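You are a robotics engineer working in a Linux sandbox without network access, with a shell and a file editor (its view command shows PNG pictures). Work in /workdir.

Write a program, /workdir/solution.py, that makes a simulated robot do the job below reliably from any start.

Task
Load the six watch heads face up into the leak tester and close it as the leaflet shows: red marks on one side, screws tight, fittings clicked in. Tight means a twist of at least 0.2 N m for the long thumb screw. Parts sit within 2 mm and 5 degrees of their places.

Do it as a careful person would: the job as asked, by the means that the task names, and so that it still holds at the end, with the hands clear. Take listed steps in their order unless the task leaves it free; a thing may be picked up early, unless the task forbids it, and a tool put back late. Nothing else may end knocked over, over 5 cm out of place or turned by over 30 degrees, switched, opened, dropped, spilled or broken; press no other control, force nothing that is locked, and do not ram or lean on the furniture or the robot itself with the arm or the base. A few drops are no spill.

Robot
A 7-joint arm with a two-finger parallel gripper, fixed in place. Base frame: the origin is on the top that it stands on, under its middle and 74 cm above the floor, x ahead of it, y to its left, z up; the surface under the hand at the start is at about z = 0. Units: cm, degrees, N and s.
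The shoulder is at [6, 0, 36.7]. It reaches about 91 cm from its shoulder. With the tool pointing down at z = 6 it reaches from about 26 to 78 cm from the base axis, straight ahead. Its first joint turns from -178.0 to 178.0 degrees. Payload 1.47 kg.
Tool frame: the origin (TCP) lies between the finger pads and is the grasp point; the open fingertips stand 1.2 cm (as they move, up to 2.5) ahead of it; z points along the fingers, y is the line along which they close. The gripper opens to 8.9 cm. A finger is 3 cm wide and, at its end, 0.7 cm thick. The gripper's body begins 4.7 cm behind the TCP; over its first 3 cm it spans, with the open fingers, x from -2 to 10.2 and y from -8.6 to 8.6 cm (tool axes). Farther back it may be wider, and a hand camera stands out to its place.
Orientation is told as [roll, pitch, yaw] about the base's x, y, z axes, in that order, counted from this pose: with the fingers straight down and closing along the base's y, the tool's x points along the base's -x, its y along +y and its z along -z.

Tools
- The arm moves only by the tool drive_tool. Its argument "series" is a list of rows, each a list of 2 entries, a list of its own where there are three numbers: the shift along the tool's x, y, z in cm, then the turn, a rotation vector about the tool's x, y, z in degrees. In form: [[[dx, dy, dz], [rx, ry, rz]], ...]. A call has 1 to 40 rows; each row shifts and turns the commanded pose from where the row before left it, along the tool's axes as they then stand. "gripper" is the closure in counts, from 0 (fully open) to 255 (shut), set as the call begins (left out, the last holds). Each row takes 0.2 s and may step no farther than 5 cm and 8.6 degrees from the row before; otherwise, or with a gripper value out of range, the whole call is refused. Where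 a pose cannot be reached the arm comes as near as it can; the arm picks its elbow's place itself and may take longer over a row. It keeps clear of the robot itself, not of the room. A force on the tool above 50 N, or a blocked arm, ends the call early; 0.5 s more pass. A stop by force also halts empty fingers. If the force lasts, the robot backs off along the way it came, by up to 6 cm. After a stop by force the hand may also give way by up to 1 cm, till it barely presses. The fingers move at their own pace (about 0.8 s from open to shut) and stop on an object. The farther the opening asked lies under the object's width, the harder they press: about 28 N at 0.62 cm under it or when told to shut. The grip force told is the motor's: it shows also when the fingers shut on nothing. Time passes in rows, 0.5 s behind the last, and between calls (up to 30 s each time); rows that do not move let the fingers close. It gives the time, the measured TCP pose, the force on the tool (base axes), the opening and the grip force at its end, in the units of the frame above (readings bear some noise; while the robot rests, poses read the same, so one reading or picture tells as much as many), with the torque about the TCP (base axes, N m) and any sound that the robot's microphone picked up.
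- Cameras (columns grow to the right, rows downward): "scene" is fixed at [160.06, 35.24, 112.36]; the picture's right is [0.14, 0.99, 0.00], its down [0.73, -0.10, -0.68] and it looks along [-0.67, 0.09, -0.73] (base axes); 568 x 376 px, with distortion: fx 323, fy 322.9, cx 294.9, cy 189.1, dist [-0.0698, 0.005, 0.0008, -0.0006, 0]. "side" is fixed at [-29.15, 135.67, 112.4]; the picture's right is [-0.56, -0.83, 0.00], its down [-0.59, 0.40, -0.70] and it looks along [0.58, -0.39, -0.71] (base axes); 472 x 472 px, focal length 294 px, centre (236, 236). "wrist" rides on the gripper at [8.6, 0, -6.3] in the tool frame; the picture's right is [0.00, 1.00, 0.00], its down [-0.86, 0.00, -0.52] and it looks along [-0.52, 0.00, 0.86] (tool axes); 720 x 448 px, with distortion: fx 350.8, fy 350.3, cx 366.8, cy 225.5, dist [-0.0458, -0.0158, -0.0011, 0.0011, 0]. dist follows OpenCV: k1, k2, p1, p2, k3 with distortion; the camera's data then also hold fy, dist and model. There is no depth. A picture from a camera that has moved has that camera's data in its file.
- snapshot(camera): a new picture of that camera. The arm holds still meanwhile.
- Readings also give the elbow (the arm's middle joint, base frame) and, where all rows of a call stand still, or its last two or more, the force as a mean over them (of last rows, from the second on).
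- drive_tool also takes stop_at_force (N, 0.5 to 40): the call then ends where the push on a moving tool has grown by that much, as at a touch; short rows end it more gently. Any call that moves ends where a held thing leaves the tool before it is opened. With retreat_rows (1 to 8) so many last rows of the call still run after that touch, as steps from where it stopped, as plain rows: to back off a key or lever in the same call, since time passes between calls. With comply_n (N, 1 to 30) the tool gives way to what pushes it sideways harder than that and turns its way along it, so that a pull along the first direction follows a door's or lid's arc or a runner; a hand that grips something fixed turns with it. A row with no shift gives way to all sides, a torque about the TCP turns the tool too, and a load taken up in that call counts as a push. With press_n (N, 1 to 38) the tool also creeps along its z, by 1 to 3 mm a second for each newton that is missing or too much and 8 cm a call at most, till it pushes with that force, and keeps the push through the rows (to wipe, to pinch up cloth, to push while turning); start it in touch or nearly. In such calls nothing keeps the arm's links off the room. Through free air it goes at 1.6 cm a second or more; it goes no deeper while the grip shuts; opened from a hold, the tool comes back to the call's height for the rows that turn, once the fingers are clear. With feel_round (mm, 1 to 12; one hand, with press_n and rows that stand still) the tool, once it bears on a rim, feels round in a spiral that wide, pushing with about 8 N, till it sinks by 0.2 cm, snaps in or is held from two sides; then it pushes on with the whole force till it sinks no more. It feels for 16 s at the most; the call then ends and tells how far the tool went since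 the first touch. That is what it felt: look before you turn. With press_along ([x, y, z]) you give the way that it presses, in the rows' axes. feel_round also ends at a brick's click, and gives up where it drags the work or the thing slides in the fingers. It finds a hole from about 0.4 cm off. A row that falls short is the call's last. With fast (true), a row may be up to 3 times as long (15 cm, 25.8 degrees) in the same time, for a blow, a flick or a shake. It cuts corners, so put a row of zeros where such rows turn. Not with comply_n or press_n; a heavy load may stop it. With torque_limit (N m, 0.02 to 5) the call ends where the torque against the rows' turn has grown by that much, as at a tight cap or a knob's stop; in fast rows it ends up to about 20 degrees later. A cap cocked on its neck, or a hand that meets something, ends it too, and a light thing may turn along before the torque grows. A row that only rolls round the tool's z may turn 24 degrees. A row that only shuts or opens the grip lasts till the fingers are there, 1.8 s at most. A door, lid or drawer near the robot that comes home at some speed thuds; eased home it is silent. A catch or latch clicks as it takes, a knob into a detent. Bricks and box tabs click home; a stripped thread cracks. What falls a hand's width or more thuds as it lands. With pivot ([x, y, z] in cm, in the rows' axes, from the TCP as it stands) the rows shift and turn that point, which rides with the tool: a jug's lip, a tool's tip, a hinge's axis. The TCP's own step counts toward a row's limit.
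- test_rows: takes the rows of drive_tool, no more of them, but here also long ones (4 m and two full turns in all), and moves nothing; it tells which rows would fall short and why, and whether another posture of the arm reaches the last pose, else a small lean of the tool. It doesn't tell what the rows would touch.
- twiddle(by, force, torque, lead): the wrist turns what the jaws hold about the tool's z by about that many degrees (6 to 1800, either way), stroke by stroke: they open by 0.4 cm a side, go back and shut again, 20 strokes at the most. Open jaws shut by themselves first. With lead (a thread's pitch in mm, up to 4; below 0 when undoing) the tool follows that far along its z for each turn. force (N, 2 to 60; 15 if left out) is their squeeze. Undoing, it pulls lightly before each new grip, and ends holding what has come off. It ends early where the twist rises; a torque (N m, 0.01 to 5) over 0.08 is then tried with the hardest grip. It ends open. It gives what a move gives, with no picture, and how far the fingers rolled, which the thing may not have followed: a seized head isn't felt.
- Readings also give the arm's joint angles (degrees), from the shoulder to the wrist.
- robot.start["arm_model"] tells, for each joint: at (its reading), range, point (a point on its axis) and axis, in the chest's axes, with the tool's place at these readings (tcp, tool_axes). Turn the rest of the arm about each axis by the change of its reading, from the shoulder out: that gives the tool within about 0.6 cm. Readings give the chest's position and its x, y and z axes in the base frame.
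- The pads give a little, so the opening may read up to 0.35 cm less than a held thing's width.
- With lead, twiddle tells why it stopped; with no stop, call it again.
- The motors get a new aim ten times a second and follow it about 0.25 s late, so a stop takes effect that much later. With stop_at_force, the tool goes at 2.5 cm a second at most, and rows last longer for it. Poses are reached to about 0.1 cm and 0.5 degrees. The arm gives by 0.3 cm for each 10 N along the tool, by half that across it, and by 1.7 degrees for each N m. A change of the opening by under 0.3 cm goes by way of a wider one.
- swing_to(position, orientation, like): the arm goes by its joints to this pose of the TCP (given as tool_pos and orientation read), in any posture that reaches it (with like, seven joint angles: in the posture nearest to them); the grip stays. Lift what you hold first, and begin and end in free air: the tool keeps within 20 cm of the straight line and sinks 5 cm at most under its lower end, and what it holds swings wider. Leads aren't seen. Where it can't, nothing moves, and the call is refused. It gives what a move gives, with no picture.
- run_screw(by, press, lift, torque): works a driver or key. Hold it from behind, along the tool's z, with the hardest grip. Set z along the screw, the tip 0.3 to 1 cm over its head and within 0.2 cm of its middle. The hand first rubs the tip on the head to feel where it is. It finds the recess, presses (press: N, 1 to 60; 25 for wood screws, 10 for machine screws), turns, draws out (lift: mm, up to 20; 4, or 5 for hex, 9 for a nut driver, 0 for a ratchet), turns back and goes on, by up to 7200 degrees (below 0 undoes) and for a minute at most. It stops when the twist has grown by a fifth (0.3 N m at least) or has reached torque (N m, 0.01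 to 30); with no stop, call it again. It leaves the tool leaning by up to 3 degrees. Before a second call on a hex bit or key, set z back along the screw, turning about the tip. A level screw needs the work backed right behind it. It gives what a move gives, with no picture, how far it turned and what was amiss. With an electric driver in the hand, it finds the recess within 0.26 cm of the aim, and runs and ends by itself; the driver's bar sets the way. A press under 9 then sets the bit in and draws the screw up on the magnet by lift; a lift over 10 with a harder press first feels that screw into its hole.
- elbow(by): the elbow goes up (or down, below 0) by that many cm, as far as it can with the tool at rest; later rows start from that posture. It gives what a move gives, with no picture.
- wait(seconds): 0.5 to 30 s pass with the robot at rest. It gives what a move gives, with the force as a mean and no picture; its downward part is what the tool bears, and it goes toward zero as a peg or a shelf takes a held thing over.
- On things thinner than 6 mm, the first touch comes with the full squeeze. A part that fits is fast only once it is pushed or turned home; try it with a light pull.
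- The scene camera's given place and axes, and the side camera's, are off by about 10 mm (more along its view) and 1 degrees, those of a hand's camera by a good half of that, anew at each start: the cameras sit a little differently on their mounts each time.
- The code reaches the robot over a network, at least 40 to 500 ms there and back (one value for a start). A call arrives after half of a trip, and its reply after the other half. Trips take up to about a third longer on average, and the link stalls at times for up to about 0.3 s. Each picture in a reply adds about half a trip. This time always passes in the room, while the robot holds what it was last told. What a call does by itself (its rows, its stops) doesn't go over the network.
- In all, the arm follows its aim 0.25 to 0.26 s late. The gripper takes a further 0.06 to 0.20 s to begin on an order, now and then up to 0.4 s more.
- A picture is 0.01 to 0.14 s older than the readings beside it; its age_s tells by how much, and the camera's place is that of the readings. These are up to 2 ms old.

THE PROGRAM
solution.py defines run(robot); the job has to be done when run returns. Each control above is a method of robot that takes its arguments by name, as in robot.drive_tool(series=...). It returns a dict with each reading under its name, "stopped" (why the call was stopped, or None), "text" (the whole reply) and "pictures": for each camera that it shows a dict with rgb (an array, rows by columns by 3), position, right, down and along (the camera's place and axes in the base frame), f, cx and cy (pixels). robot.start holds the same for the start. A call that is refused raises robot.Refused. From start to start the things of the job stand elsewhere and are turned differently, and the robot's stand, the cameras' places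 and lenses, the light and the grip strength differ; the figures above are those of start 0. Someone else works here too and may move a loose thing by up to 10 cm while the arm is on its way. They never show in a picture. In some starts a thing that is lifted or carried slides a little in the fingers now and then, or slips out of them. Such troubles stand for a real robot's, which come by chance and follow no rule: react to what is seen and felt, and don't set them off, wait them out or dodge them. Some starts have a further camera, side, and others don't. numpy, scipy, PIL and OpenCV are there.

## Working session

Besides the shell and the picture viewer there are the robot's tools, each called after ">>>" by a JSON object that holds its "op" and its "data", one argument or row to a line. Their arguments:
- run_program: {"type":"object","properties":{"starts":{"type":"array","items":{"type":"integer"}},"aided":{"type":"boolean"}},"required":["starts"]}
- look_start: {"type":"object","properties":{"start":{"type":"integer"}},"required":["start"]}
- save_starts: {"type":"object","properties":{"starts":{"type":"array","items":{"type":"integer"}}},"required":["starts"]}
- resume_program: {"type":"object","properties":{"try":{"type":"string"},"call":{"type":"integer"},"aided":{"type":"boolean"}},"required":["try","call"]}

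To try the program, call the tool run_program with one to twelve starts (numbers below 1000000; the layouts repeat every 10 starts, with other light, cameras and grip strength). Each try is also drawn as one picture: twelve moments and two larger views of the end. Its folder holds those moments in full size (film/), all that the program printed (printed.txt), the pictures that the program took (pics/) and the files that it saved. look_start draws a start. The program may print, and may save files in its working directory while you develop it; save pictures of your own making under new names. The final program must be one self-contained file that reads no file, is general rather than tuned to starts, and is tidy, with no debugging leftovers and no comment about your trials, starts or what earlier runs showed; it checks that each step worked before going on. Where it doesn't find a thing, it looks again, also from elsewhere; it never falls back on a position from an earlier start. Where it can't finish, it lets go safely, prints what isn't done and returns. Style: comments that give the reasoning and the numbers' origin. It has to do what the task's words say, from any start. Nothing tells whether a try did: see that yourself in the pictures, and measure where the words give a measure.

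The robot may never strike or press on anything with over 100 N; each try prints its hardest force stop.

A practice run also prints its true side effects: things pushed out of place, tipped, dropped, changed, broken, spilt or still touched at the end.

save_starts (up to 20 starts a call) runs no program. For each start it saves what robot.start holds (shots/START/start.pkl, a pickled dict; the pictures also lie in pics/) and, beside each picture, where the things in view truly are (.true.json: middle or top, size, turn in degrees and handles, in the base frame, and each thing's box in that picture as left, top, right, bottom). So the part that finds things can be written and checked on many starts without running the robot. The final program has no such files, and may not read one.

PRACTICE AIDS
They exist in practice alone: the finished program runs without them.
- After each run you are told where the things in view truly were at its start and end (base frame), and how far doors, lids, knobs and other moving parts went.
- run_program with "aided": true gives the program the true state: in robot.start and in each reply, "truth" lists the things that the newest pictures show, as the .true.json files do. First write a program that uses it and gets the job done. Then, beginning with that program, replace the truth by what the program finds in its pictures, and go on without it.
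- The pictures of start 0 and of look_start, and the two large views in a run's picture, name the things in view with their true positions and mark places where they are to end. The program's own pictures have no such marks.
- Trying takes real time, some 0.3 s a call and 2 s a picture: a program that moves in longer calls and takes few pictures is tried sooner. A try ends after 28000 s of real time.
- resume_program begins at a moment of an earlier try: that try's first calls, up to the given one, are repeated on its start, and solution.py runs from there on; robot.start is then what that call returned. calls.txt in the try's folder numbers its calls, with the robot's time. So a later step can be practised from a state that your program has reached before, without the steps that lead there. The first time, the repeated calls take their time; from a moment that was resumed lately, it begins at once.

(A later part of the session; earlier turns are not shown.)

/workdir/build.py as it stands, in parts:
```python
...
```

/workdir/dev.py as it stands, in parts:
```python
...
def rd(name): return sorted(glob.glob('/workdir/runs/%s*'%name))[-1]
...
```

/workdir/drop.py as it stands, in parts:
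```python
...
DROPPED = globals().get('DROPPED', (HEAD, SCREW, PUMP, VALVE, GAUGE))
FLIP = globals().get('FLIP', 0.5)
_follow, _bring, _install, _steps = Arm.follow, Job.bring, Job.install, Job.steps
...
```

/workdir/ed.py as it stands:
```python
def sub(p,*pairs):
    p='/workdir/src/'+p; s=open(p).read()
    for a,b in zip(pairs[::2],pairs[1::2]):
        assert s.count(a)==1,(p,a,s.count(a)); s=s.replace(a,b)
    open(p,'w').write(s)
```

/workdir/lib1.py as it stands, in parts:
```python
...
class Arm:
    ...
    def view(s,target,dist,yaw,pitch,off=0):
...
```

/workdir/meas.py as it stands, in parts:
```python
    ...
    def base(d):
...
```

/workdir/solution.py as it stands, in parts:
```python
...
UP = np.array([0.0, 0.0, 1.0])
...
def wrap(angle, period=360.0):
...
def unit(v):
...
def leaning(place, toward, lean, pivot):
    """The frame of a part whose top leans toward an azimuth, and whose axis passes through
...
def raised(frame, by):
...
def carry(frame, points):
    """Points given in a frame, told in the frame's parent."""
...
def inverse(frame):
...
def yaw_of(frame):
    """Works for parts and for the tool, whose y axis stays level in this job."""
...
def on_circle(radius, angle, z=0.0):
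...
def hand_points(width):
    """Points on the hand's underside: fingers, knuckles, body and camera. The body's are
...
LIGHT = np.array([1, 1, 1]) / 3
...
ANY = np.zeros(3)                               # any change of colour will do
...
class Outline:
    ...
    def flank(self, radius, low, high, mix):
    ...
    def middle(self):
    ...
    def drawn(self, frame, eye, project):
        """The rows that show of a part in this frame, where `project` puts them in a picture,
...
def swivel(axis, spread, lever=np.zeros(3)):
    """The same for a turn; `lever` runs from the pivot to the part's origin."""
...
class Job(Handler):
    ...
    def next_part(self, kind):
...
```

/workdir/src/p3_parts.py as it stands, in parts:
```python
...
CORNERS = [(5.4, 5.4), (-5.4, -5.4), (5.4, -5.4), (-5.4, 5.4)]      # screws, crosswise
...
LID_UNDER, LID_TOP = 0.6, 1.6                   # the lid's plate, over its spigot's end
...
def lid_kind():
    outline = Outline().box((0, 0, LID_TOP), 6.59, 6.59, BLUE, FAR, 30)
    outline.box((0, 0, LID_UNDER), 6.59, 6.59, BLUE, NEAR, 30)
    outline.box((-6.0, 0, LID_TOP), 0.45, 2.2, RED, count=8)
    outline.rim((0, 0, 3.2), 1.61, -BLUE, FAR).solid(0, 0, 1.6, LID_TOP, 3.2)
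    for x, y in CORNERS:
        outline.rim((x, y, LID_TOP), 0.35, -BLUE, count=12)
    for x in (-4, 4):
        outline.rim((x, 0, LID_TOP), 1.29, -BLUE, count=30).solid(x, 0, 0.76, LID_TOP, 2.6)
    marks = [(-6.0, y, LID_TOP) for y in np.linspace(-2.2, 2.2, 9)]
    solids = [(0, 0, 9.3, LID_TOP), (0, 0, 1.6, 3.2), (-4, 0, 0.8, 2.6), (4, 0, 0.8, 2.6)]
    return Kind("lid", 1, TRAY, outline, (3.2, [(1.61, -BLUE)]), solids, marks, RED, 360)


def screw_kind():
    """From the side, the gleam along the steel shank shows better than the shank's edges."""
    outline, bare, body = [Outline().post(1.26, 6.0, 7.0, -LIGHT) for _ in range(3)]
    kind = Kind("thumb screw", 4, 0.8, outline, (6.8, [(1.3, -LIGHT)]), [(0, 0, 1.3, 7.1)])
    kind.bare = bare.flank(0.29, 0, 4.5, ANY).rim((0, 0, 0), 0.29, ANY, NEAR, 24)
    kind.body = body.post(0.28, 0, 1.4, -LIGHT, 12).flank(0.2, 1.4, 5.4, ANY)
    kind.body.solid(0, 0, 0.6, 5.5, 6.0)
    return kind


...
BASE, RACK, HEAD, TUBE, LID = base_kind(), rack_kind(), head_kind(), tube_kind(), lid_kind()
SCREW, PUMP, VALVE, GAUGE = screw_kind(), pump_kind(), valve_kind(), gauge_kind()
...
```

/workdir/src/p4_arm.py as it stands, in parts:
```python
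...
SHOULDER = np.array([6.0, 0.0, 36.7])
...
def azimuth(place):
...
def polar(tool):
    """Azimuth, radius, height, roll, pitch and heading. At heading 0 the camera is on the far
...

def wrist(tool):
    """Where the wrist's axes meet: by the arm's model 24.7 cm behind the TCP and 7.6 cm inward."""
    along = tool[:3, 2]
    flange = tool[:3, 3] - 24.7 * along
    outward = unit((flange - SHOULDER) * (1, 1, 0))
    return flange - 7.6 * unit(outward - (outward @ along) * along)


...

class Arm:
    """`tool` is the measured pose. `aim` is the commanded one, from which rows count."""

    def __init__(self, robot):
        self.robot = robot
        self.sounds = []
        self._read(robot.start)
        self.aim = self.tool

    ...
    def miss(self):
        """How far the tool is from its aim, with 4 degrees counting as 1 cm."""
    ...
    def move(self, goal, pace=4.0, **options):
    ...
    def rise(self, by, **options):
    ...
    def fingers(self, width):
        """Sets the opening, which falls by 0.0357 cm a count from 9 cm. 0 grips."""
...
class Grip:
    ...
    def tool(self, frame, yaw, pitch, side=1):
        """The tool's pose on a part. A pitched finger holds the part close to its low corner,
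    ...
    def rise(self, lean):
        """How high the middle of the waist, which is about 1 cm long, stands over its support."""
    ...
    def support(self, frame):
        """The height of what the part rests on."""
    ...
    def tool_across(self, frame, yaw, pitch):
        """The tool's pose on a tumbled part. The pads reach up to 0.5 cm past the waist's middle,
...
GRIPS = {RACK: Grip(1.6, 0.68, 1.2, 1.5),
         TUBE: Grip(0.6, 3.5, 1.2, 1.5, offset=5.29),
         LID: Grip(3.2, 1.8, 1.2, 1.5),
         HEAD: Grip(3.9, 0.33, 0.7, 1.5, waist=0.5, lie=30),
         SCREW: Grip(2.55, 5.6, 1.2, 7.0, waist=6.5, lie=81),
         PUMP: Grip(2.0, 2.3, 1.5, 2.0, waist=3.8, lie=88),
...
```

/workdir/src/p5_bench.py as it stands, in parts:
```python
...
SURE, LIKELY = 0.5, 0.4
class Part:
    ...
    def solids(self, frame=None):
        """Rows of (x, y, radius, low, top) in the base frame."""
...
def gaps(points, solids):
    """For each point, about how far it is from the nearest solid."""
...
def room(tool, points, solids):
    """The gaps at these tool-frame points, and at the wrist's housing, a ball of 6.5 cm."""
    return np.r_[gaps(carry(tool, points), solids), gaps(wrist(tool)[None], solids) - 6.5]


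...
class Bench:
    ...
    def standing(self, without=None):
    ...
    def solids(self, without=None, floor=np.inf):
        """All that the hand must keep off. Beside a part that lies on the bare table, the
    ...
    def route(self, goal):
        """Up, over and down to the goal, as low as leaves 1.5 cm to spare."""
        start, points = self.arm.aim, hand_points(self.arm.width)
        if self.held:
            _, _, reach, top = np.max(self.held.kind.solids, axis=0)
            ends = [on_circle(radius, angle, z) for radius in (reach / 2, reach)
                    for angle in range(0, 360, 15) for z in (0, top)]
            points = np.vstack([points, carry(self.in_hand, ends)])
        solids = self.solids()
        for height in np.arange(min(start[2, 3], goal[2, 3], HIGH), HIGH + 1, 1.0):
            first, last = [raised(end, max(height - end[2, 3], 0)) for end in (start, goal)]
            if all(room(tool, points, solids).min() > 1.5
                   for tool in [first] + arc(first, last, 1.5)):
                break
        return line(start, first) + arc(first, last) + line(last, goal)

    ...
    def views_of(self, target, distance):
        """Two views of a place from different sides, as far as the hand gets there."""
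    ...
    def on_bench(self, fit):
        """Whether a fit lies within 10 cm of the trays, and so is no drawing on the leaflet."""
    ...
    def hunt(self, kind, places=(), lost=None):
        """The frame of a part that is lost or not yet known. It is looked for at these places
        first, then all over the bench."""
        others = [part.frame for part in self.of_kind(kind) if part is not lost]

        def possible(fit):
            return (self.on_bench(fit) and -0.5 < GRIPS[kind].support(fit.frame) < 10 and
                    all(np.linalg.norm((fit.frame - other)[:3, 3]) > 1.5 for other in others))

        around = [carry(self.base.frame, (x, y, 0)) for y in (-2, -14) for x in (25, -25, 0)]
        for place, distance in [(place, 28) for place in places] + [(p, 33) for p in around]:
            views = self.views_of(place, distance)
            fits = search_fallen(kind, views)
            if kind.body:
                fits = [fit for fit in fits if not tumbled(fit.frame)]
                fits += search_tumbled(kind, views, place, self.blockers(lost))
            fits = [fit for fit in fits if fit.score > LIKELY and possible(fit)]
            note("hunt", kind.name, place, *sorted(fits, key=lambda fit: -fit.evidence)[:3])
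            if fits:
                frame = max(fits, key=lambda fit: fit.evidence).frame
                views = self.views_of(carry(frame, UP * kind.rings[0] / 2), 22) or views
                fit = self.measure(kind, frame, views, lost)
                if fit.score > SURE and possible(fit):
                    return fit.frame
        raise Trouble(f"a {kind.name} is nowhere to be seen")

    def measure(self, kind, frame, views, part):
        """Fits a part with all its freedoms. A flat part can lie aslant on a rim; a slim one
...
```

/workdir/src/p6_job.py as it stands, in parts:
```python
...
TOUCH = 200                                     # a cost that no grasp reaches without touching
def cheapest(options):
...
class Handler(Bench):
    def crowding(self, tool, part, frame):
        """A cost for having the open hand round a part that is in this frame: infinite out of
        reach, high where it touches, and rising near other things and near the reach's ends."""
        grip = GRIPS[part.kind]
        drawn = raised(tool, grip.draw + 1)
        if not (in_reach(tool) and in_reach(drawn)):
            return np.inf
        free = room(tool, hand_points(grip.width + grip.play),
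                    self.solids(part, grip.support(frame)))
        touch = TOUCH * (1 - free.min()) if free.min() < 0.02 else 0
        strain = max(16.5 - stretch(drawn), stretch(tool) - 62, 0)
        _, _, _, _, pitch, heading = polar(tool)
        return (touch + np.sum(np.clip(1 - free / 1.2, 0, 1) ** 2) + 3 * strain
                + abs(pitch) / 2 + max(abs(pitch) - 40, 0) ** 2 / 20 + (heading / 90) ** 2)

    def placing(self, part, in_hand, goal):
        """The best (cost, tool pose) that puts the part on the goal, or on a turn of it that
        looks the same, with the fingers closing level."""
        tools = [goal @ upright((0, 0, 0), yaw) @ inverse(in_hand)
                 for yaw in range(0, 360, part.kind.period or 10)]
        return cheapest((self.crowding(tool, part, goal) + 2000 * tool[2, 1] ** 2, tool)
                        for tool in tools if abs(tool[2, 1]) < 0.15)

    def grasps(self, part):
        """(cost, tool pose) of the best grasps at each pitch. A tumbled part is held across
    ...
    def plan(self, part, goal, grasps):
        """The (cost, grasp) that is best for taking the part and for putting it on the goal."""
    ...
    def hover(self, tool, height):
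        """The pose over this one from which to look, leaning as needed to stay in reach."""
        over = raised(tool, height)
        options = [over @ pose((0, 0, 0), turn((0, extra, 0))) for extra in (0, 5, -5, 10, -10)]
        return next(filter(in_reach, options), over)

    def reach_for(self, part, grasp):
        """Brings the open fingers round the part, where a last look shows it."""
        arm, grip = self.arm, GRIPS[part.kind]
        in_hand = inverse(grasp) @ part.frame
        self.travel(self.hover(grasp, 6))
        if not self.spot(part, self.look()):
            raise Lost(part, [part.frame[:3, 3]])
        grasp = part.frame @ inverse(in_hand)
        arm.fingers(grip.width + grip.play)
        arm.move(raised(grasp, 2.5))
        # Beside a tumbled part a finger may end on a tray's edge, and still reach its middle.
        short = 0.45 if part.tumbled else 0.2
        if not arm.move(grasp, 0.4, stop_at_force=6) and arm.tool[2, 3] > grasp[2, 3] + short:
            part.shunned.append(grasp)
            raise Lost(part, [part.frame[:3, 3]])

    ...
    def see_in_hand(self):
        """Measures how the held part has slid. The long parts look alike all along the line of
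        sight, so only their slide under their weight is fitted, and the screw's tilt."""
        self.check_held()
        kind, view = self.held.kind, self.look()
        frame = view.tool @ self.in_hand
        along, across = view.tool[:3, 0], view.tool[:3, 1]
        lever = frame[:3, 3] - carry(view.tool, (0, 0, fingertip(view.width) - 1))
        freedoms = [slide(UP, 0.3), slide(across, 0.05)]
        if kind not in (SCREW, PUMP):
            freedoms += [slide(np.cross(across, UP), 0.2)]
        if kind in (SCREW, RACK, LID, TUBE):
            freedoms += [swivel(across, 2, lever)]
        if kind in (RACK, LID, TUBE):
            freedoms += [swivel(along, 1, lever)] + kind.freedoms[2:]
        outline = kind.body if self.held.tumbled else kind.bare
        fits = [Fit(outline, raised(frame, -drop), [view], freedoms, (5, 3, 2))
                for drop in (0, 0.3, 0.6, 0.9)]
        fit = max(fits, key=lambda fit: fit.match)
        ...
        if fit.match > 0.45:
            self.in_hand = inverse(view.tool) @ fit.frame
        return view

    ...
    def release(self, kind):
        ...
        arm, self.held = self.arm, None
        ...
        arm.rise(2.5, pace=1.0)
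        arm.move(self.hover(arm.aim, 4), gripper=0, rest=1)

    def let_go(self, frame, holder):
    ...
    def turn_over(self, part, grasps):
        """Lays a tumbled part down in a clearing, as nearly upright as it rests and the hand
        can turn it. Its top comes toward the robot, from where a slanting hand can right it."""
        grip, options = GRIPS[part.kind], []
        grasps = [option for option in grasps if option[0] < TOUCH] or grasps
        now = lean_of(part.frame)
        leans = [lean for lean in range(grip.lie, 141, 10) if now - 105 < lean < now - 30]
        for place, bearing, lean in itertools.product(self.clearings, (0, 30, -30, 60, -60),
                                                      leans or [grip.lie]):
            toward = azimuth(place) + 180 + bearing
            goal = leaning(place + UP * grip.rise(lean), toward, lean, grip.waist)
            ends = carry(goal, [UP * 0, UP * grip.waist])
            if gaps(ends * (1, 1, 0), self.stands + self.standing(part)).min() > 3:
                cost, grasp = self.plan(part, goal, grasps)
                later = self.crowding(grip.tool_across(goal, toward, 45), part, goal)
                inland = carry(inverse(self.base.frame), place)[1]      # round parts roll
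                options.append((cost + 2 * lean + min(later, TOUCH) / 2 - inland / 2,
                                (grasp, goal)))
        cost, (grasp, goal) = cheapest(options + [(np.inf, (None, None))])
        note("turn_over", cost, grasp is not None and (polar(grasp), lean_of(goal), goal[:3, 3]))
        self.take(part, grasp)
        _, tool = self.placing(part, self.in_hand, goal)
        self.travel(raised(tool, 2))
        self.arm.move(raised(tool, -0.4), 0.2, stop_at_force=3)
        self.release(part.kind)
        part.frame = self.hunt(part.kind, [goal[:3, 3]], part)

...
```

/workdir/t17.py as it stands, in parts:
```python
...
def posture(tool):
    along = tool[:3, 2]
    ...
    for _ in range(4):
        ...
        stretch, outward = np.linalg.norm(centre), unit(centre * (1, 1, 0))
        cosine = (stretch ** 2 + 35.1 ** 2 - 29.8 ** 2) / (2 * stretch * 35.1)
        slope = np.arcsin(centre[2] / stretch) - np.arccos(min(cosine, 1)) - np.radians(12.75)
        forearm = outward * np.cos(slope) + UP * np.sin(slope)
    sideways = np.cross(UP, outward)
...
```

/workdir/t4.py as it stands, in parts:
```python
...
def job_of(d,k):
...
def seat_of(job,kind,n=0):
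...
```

```bash
cd /workdir && cat > e7.py <<'E'
from ed import sub
s=open('/workdir/src/p4_arm.py').read()
a=s.index('def wrist(tool):'); b=s.index('class Arm:')
s=s[:a]+'''class Posture:
    """How the arm stands for a tool pose, with its elbow up. By the arm's model the wrist's axes
    meet 24.7 cm behind the TCP and 7.6 cm to the side, the links are 29.8 and 35.1 cm long, and
    the forearm rolls about an axis that is 12.75 degrees steeper than its link."""

    def __init__(self, tool):
        along = tool[:3, 2]
        flange = tool[:3, 3] - 24.7 * along - SHOULDER
        hinge = np.array([-flange[1], flange[0], 0])
        for _ in range(3):                      # the wrist's place and the roll depend on each other
            x, y, z = wrist = flange - 7.6 * unit(np.cross(along, hinge))
            stretch, outward = np.linalg.norm(wrist), np.array([x, y, 0]) / np.hypot(x, y)
            corner = np.arccos(min((stretch ** 2 + 35.1 ** 2 - 29.8 ** 2) / (2 * stretch * 35.1), 1))
            slope = np.arcsin(z / stretch) - corner - np.radians(12.75)
            sideways = np.array([-outward[1], outward[0], 0])
            under = outward * np.sin(slope) - UP * np.cos(slope)
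            # A wrist that is straight, or bent back, has only some 8 degrees of sideways lean.
            roll = np.arctan2(along @ sideways, max(along @ under, 0) + 0.1)
            hinge = sideways * np.cos(roll) - under * np.sin(roll)
        self.wrist, self.stretch, roll = SHOULDER + wrist, stretch, abs(np.degrees(roll))
        # The elbow's limits keep the stretch between 13.4 and 64.9 cm. The roll uses up some of
        # the last joint's +-175 degrees, and a low wrist must stay off the robot's plinth.
        heading = wrap(yaw_of(tool) - azimuth(tool[:3, 3]) - 180)
        self.possible = (14.0 < stretch < 63.6 and roll < 55 and abs(heading) + roll < 150
                         and (self.wrist[2] > 20 or np.hypot(*self.wrist[:2]) > 24))


def in_reach(tool):
    return Posture(tool).possible


'''+s[b:]
open('/workdir/src/p4_arm.py','w').write(s)
sub('p5_bench.py','gaps(wrist(tool)[None], solids) - 6.5]','gaps(Posture(tool).wrist[None], solids) - 6.5]',
'''    return np.r_[gaps(carry(tool, points), solids), gaps(Posture(tool).wrist[None], solids) - 6.5]''',
'''    wrist = Posture(tool).wrist[None]
    return np.r_[gaps(carry(tool, points), solids), gaps(wrist, solids) - 6.5]''',
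'''            _, _, reach, top = np.max(self.held.kind.solids, axis=0)
            ends = [on_circle(radius, angle, z) for radius in (reach / 2, reach)
                    for angle in range(0, 360, 15) for z in (0, top)]
''','''            ends = [(x, y, 0) + on_circle(radius * share, angle, z)
                    for x, y, radius, top in self.held.kind.solids
                    for share in (0.5, 1) for angle in range(0, 360, 15) for z in (0, top)]
''',
'''        def possible(fit):
            return (self.on_bench(fit) and -0.5 < GRIPS[kind].support(fit.frame) < 10 and
                    all(np.linalg.norm((fit.frame - other)[:3, 3]) > 1.5 for other in others))
''','''        def possible(fit, taken):
            lowest = min(GRIPS[kind].support(fit.frame), fit.frame[2, 3])
            return (self.on_bench(fit) and -0.7 < lowest < 10 and
                    all(np.linalg.norm((fit.frame - frame)[:3, 3]) > 1.5 for frame in taken))
''',
'''            fits = [fit for fit in fits if fit.score > LIKELY and possible(fit)]
            note("hunt", kind.name, place, *sorted(fits, key=lambda fit: -fit.evidence)[:3])
            if fits:
                frame = max(fits, key=lambda fit: fit.evidence).frame
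                views = self.views_of(carry(frame, UP * kind.rings[0] / 2), 22) or views
                fit = self.measure(kind, frame, views, lost)
                if fit.score > SURE and possible(fit):
                    return fit.frame
''','''            fits.sort(key=lambda fit: -fit.evidence)
            note("hunt", kind.name, place, *[fit for fit in fits if fit.score > LIKELY and possible(fit, others)][:3])
            tried = []                          # a closer look tells look-alikes from the part
            for fit in fits:
                if len(tried) < 2 and fit.score > LIKELY and possible(fit, others + tried):
                    tried.append(fit.frame)
                    closer = self.views_of(carry(fit.frame, UP * kind.rings[0] / 2), 22)
                    fit = self.measure(kind, fit.frame, closer or views, lost)
                    if fit.score > SURE and fit.evidence > 30 and possible(fit, others):
                        return fit.frame
''')
sub('p3_parts.py','.flank(0.2, 1.4, 5.4, ANY)','.flank(0.1, 1.4, 5.4, LIGHT)',
'''    solids = [(0, 0, 9.3, LID_TOP), (0, 0, 1.6, 3.2), (-4, 0, 0.8, 2.6), (4, 0, 0.8, 2.6)]
''','''    solids = [(0, 0, 7.0, LID_TOP), (0, 0, 1.6, 3.2), (-4, 0, 0.8, 2.6), (4, 0, 0.8, 2.6)]
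    solids += [(0.88 * x, 0.88 * y, 2.6, LID_TOP) for x, y in CORNERS]
''')
sub('p6_job.py','''        drawn = raised(tool, grip.draw + 1)
        if not (in_reach(tool) and in_reach(drawn)):
            return np.inf
''','''        low, drawn = Posture(tool), Posture(raised(tool, grip.draw + 1))
        if not (low.possible and drawn.possible):
            return np.inf
''','max(16.5 - stretch(drawn), stretch(tool) - 62, 0)','max(16.5 - drawn.stretch, low.stretch - 62, 0)',
'''        """The pose over this one from which to look, leaning as needed to stay in reach."""
        over = raised(tool, height)
''','''        """The pose over this one from which to look: high enough for the hand to open wide,
        and leaning as needed to stay in reach."""
        over = raised(tool, height)
        while room(over, hand_points(9), self.solids()).min() < 0.5:
            over = raised(over, 1)
''',
'''        arm.move(raised(grasp, 2.5))
        # Beside a tumbled part a finger may end on a tray's edge, and still reach its middle.
        short = 0.45 if part.tumbled else 0.2
        if not arm.move(grasp, 0.4, stop_at_force=6) and arm.tool[2, 3] > grasp[2, 3] + short:
''','''        if arm.move(raised(grasp, 2.5), stop_at_force=6):
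            arm.move(grasp, 0.4, stop_at_force=6)
        # Beside a tumbled part a finger may end on a tray's edge, and still reach its middle.
        short = 0.45 if part.tumbled else 0.2
        if arm.miss() > 0.8 or arm.reply["stopped"] and arm.tool[2, 3] > grasp[2, 3] + short:
''',
'''        if kind in (SCREW, RACK, LID, TUBE):
            freedoms += [swivel(across, 2, lever)]
''','''        if kind in (RACK, LID, TUBE) or kind is SCREW and polar(view.tool)[4] > -15:
            freedoms += [swivel(across, 2, lever)]
''',
'''        sight, so only their slide under their weight is fitted, and the screw's tilt."""''',
'''        sight, so only their slide under their weight is fitted, and the screw's tilt where the
        camera looks down its shank."""''',
'''        arm.move(self.hover(arm.aim, 4), gripper=0, rest=1)
''','''        arm.move(self.hover(arm.aim, 4))
        arm.fingers(9)
''',
'''        can turn it. Its top comes toward the robot, from where a slanting hand can right it."""
        grip, options = GRIPS[part.kind], []
''','''        can turn it, and pointing so that a slanting hand can then right it."""
        grip, goals = GRIPS[part.kind], []
''',
'''        for place, bearing, lean in itertools.product(self.clearings, (0, 30, -30, 60, -60),
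                                                      leans or [grip.lie]):
            toward = azimuth(place) + 180 + bearing
''','''        for place, bearing, lean in itertools.product(self.clearings, range(0, 360, 30),
                                                      leans or [grip.lie]):
            toward = azimuth(place) + bearing
''',
'''            if gaps(ends * (1, 1, 0), self.stands + self.standing(part)).min() > 3:
                cost, grasp = self.plan(part, goal, grasps)
                later = self.crowding(grip.tool_across(goal, toward, 45), part, goal)
                inland = carry(inverse(self.base.frame), place)[1]      # round parts roll
                options.append((cost + 2 * lean + min(later, TOUCH) / 2 - inland / 2,
                                (grasp, goal)))
        cost, (grasp, goal) = cheapest(options + [(np.inf, (None, None))])
''','''            later = self.crowding(grip.tool_across(goal, toward, 45), part, goal)
            inland = carry(inverse(self.base.frame), place)[1]          # round parts roll
            if gaps(ends * (1, 1, 0), self.stands + self.standing(part)).min() > 3:
                goals.append((2 * lean + min(later, TOUCH) / 2 - inland / 2, goal))
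        cost, grasp, goal = np.inf, None, None
        for least, option in sorted(goals, key=lambda pair: pair[0]):
            if least < cost:
                more, way = self.plan(part, option, grasps)
                if least + more < cost:
                    cost, grasp, goal = least + more, way, option
''')
E
python3 e7.py && python3 build.py && awk 'length>100' solution.py | grep -v note | head; cat > t19.py <<'E'
exec(open('t4.py').read().split("if __name__")[0])
import time
for s in (40,41,42,45,47):
    d=rd(f'023_start{s}')
    for kind,k in ((HEAD,2),(SCREW,6),(PUMP,8),(VALVE,9),(GAUGE,10)):
        try: job=job_of(d,k)
        except IndexError: continue
        part=job.next_part(kind); g=GRIPS[kind]
        class Done(Exception): pass
        def take(p,grasp): raise Done
        job.take=take
        got=[]
        note=lambda *a: got.append(a)
        place=carry(job.base.frame,(-9,-11,0)); res=[]; t0=time.time()
        for toward in (20,110,200,290):
            lean=180 if kind is HEAD else g.lie
            part.frame=leaning(place+UP*g.rise(lean),toward,lean,g.waist)
            gr=job.grasps(part); c,G=job.plan(part,seat_of(job,kind),gr)
            if c<TOUCH: res.append('direct %.0f %s'%(c,polar(G)[4:].round())); continue
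            try: job.turn_over(part,gr)
            except Done: pass
            _,cost,x=got[-1]
            res.append('turn %.0f'%cost+(' %s l%.0f r%.0f'%(x[0][4:].round(),x[1],np.hypot(*(x[2]-SHOULDER)[:2])) if x else ''))
            if kind is HEAD: break
        print(s,kind.name,res,'%.0fs'%(time.time()-t0),flush=True)
E
timeout 550 python3 t19.py
```

```text
        for _ in range(3):                      # the wrist's place and the roll depend on each other
            corner = np.arccos(min((stretch ** 2 + 35.1 ** 2 - 29.8 ** 2) / (2 * stretch * 35.1), 1))
        if isinstance(x, Fit): return f'<{x.frame[:3,3]} y{yaw_of(x.frame):.1f} l{lean_of(x.frame):.1f} m{x.match:.2f} n{x.count}>'
    def __init__(s, r, n=0): s.r = r; s.start = r.start; s.Refused = r.Refused; s.n = n; s.w = r.start.get('grip_width'); s.last = r.start
            kk = {a: (len(b) if a == 'series' else b) for a, b in k.items() if a not in ('press_along', 'position', 'orientation', 'like')}
                pickle.dump(dict(pic=rep['pictures'][k['camera']], w=s.w), open(f's{s.n:04d}.pkl', 'wb'))
                    c = np.r_[t['centre'], (t.get('tilt') or 0) / 10, (t.get('yaw') or 0) * ('screw' in t['name'])]; old = SEEN.setdefault(t['name'], [])
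                    if not any(np.linalg.norm(c - o) < 0.15 for o in old) and t.get('tilt') is not None and 'plug' not in t['name']:
                        if s.n > 30 or len(old) > 1 and ('base' in t['name'] or 'board' in t['name']): LOG.append(f"#T {t['name']} {t['centre']} yaw {t.get('yaw')} tilt {t.get('tilt')} z {t.get('foot_top_z')}")
                extra = [l for l in rep['text'].split('\n') if not l.startswith(('time', 'tool_pos', 'orientation', 'ft_force', 'wrist_torque', 'grip_width', 'finger_force', 'joint angles', 'elbow', 'chest', 'mean force', 'joints allow'))]
40 watch head ['turn 262 [55. 89.] l90 r46'] 13s
40 thumb screw ['direct 49 [-35.  18.]', 'direct 51 [ 30. -73.]', 'turn 176 [ 0. 18.] l81 r72', 'turn 178 [  0. 108.] l81 r72'] 5s
40 hand pump ['direct 57 [-35.  18.]', 'direct 65 [ 30. -72.]', 'direct 106 [15. 18.]', 'direct 167 [  0. -72.]'] 4s
40 bleed valve ['direct 61 [-35.  18.]', 'direct 68 [ 30. -72.]', 'direct 93 [20. 18.]', 'turn 202 [  0. -72.] l88 r66'] 6s
40 pressure gauge ['direct 25 [-30.  18.]', 'direct 25 [ 10. -72.]', 'direct 24 [10. 18.]', 'direct 30 [  0. 108.]'] 7s
41 watch head ['turn 264 [55. 89.] l90 r57'] 12s
42 watch head ['turn 264 [55. 89.] l90 r55'] 15s
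42 thumb screw ['direct 81 [ 15. -92.]', 'turn 177 [ 0. -2.] l81 r34', 'direct 45 [40. 89.]', 'direct 47 [-35.  -2.]'] 6s
42 hand pump ['direct 106 [ 15. -92.]', 'turn 197 [ 0. -2.] l88 r33', 'direct 49 [45. 89.]', 'direct 56 [-35.  -2.]'] 6s
42 bleed valve ['direct 94 [ 20. -92.]', 'turn 200 [ 0. -2.] l88 r33', 'direct 52 [45. 89.]', 'direct 60 [-35.  -2.]'] 8s
42 pressure gauge ['direct 27 [ 10. -92.]', 'direct 30 [ 0. -2.]', 'direct 26 [-30. -91.]', 'direct 25 [-30.  -2.]'] 11s
45 watch head ['turn 262 [55.  0.] l90 r50'] 17s
45 thumb screw ['direct 46 [  40. -121.]', 'direct 81 [ 15. -30.]', 'direct 131 [   0. -120.]', 'direct 47 [-35. -29.]'] 5s
45 hand pump ['direct 50 [  45. -120.]', 'direct 105 [ 15. -30.]', 'direct 141 [  10. -120.]', 'direct 56 [-35. -29.]'] 4s
45 bleed valve ['direct 52 [  45. -120.]', 'direct 108 [ 15. -30.]', 'turn 200 [ 0. 60.] l88 r53', 'direct 59 [-35. -29.]'] 7s
45 pressure gauge ['direct 25 [-35.  59.]', 'direct 25 [ 10. -30.]', 'direct 29 [ 0. 60.]', 'direct 25 [-35. -29.]'] 8s
47 watch head ['turn 261 [55.  1.] l90 r51'] 17s
47 thumb screw ['direct 47 [-35.  10.]', 'turn 202 [-20. -69.] l81 r50', 'direct 59 [25. 11.]', 'direct 46 [ 40. 102.]'] 8s
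47 hand pump ['direct 56 [-35.  11.]', 'turn 223 [-25. -69.] l88 r50', 'direct 88 [20. 11.]', 'direct 50 [ 45. 102.]'] 6s
47 bleed valve ['direct 60 [-35.  11.]', 'turn 224 [-25. -69.] l88 r50', 'direct 91 [20. 11.]', 'direct 52 [ 45. 101.]'] 4s
47 pressure gauge ['direct 25 [-30.  10.]', 'direct 81 [ 55. -91.]', 'direct 24 [10. 11.]', 'direct 27 [ 40. 102.]'] 8s<string>:1243: UserWarning: Gimbal lock detected. Setting third angle to zero since it is not possible to uniquely determine all angles.
```

```bash
cd /workdir && cat > e8.py <<'E'
from ed import sub
sub('p4_arm.py','''        for _ in range(3):                      # the wrist's place and the roll depend on each other
''','''        for _ in range(3):                      # wrist and roll depend on each other
''','''            corner = np.arccos(min((stretch ** 2 + 35.1 ** 2 - 29.8 ** 2) / (2 * stretch * 35.1), 1))
            slope = np.arcsin(z / stretch) - corner - np.radians(12.75)
''','''            cosine = (stretch ** 2 + 35.1 ** 2 - 29.8 ** 2) / (2 * stretch * 35.1)
            slope = np.arcsin(z / stretch) - np.arccos(min(cosine, 1)) - np.radians(12.75)
''')
sub('p6_job.py','''        looks the same, with the fingers closing level."""''','''        looks the same, with the fingers closing level and the hand within 60 degrees of plumb."""''',
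'if abs(tool[2, 1]) < 0.15)','if abs(tool[2, 1]) < 0.15 and tool[2, 2] < -0.5)')
E
python3 e8.py && sed -i "s/FLIP = globals().get('FLIP', 0.5)/FLIP = globals().get('FLIP', 0)/" drop.py && python3 build.py exp=drop.py
```

```text
(no output)
```

>>> {"op": "run_program", "data": {
  "starts": [52,53],
  "aided": true
}}

```text
start 52: the program ran to its end; ended at 5447 s after 2091 calls; force stops 0; side effects: none; picture: runs/027_start52/film.png
truly, at the start (base frame, cm): round watch rack middle [0.7, -46.5, 1.8], turned 1.0 degrees; round watch rack middle [15.1, -46.3, 1.8], turned 1.0 degrees; clear chamber tube middle [15.9, -31.7, 3.1], turned 1.0 degrees; blue chamber lid middle [0.3, -31.9, 2.2], turned 1.0 degrees; sealed watch head middle [51.7, -50.8, 1.5], turned 68.0 degrees; sealed watch head middle [59.2, -51.1, 1.5], turned 91.0 degrees; sealed watch head middle [66.7, -51.4, 1.5], turned 114.0 degrees; sealed watch head middle [52.0, -43.8, 1.5], turned 137.0 degrees; sealed watch head middle [59.5, -44.1, 1.5], turned 160.0 degrees; sealed watch head middle [67.0, -44.4, 1.5], turned -177.0 degrees; long thumb screw middle [51.8, -29.0, 4.4], turned -2.0 degrees; long thumb screw middle [57.4, -29.3, 4.4], turned -2.0 degrees; long thumb screw middle [63.0, -29.5, 4.4], turned -2.0 degrees; long thumb screw middle [68.6, -29.8, 4.4], turned -2.0 degrees; pressure gauge middle [59.9, -36.4, 2.4], turned -2.0 degrees; red bleed valve middle [52.4, -36.1, 2.3], turned -2.0 degrees
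truly, at the end (base frame, cm): round watch rack middle [0.7, -46.5, 1.8], turned 1.0 degrees; round watch rack middle [33.9, -35.9, 2.4], turned 2.0 degrees; clear chamber tube middle [33.8, -35.9, 3.7], turned 23.0 degrees; blue chamber lid middle [33.9, -35.9, 7.7], turned 1.0 degrees; sealed watch head middle [59.3, -50.9, 1.5], turned 90.0 degrees; sealed watch head middle [66.8, -51.3, 1.5], turned 113.0 degrees; sealed watch head middle [67.1, -44.3, 1.5], turned -178.0 degrees; long thumb screw middle [39.1, -30.4, 5.1], turned -78.0 degrees; long thumb screw middle [28.6, -41.4, 6.4], turned 15.0 degrees; long thumb screw middle [60.0, -34.5, 1.4], turned -96.0 degrees; long thumb screw middle [28.3, -30.6, 5.8], turned 96.0 degrees; pressure gauge middle [0.9, -32.1, 2.7], turned -102.0 degrees; red bleed valve middle [45.5, -22.1, 0.9], turned -57.0 degrees; black hand pump middle [16.2, -31.7, 1.7], turned -72.0 degrees; leak tester base middle [33.9, -35.9, 1.2], turned 1.0 degrees; leak tester leaflet middle [40.9, -9.5, 13.3], turned 3.0 degrees
ALL DONE 63

start 53: the program ran to its end; ended at 4318 s after 1840 calls; force stops 0; side effects: none; picture: runs/027_start53/film.png
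truly, at the start (base frame, cm): round watch rack middle [86.7, 3.6, 1.8], turned 179.0 degrees; round watch rack middle [72.3, 3.9, 1.8], turned 179.0 degrees; clear chamber tube middle [71.0, -10.6, 3.1], turned 179.0 degrees; blue chamber lid middle [86.6, -11.0, 2.2], turned 179.0 degrees; sealed watch head middle [35.0, 5.2, 1.5], turned -110.0 degrees; sealed watch head middle [27.5, 5.2, 1.5], turned -87.0 degrees; sealed watch head middle [20.0, 5.2, 1.5], turned -64.0 degrees; sealed watch head middle [35.0, -1.8, 1.5], turned -41.0 degrees; sealed watch head middle [27.5, -1.8, 1.5], turned -18.0 degrees; sealed watch head middle [20.0, -1.8, 1.5], turned 5.0 degrees; long thumb screw middle [35.9, -16.5, 4.4], turned -180.0 degrees; long thumb screw middle [30.3, -16.5, 4.4], turned -180.0 degrees; long thumb screw middle [24.7, -16.5, 4.4], turned -180.0 degrees; long thumb screw middle [19.1, -16.5, 4.4], turned -180.0 degrees; pressure gauge middle [27.5, -9.5, 2.4], turned -180.0 degrees; red bleed valve middle [35.0, -9.5, 2.3], turned -180.0 degrees
truly, at the end (base frame, cm): round watch rack middle [86.7, 3.6, 1.8], turned 179.0 degrees; round watch rack middle [51.0, -9.0, 2.4], turned -180.0 degrees; clear chamber tube middle [51.0, -8.9, 3.7], turned -180.0 degrees; blue chamber lid middle [50.9, -9.0, 7.2], turned -179.0 degrees; sealed watch head middle [51.1, -11.8, 2.0], turned -172.0 degrees; sealed watch head middle [27.4, 4.8, 1.5], turned -86.0 degrees; sealed watch head middle [19.9, 4.8, 1.5], turned -64.0 degrees; sealed watch head middle [48.5, -7.6, 2.0], turned -73.0 degrees; sealed watch head middle [53.5, -7.5, 2.0], turned -48.0 degrees; sealed watch head middle [20.0, -2.1, 1.5], turned 6.0 degrees; long thumb screw middle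 [35.6, -12.6, 1.4], turned 91.0 degrees; long thumb screw middle [27.9, -12.8, 1.5], turned -20.0 degrees; long thumb screw middle [56.5, -14.4, 5.8], turned 72.0 degrees; pressure gauge middle [50.9, -9.0, 9.5], turned 88.0 degrees; black hand pump middle [46.9, -9.1, 11.4], turned -95.0 degrees; leak tester base middle [51.0, -9.0, 1.2], turned -180.0 degrees
ALL DONE 49
```

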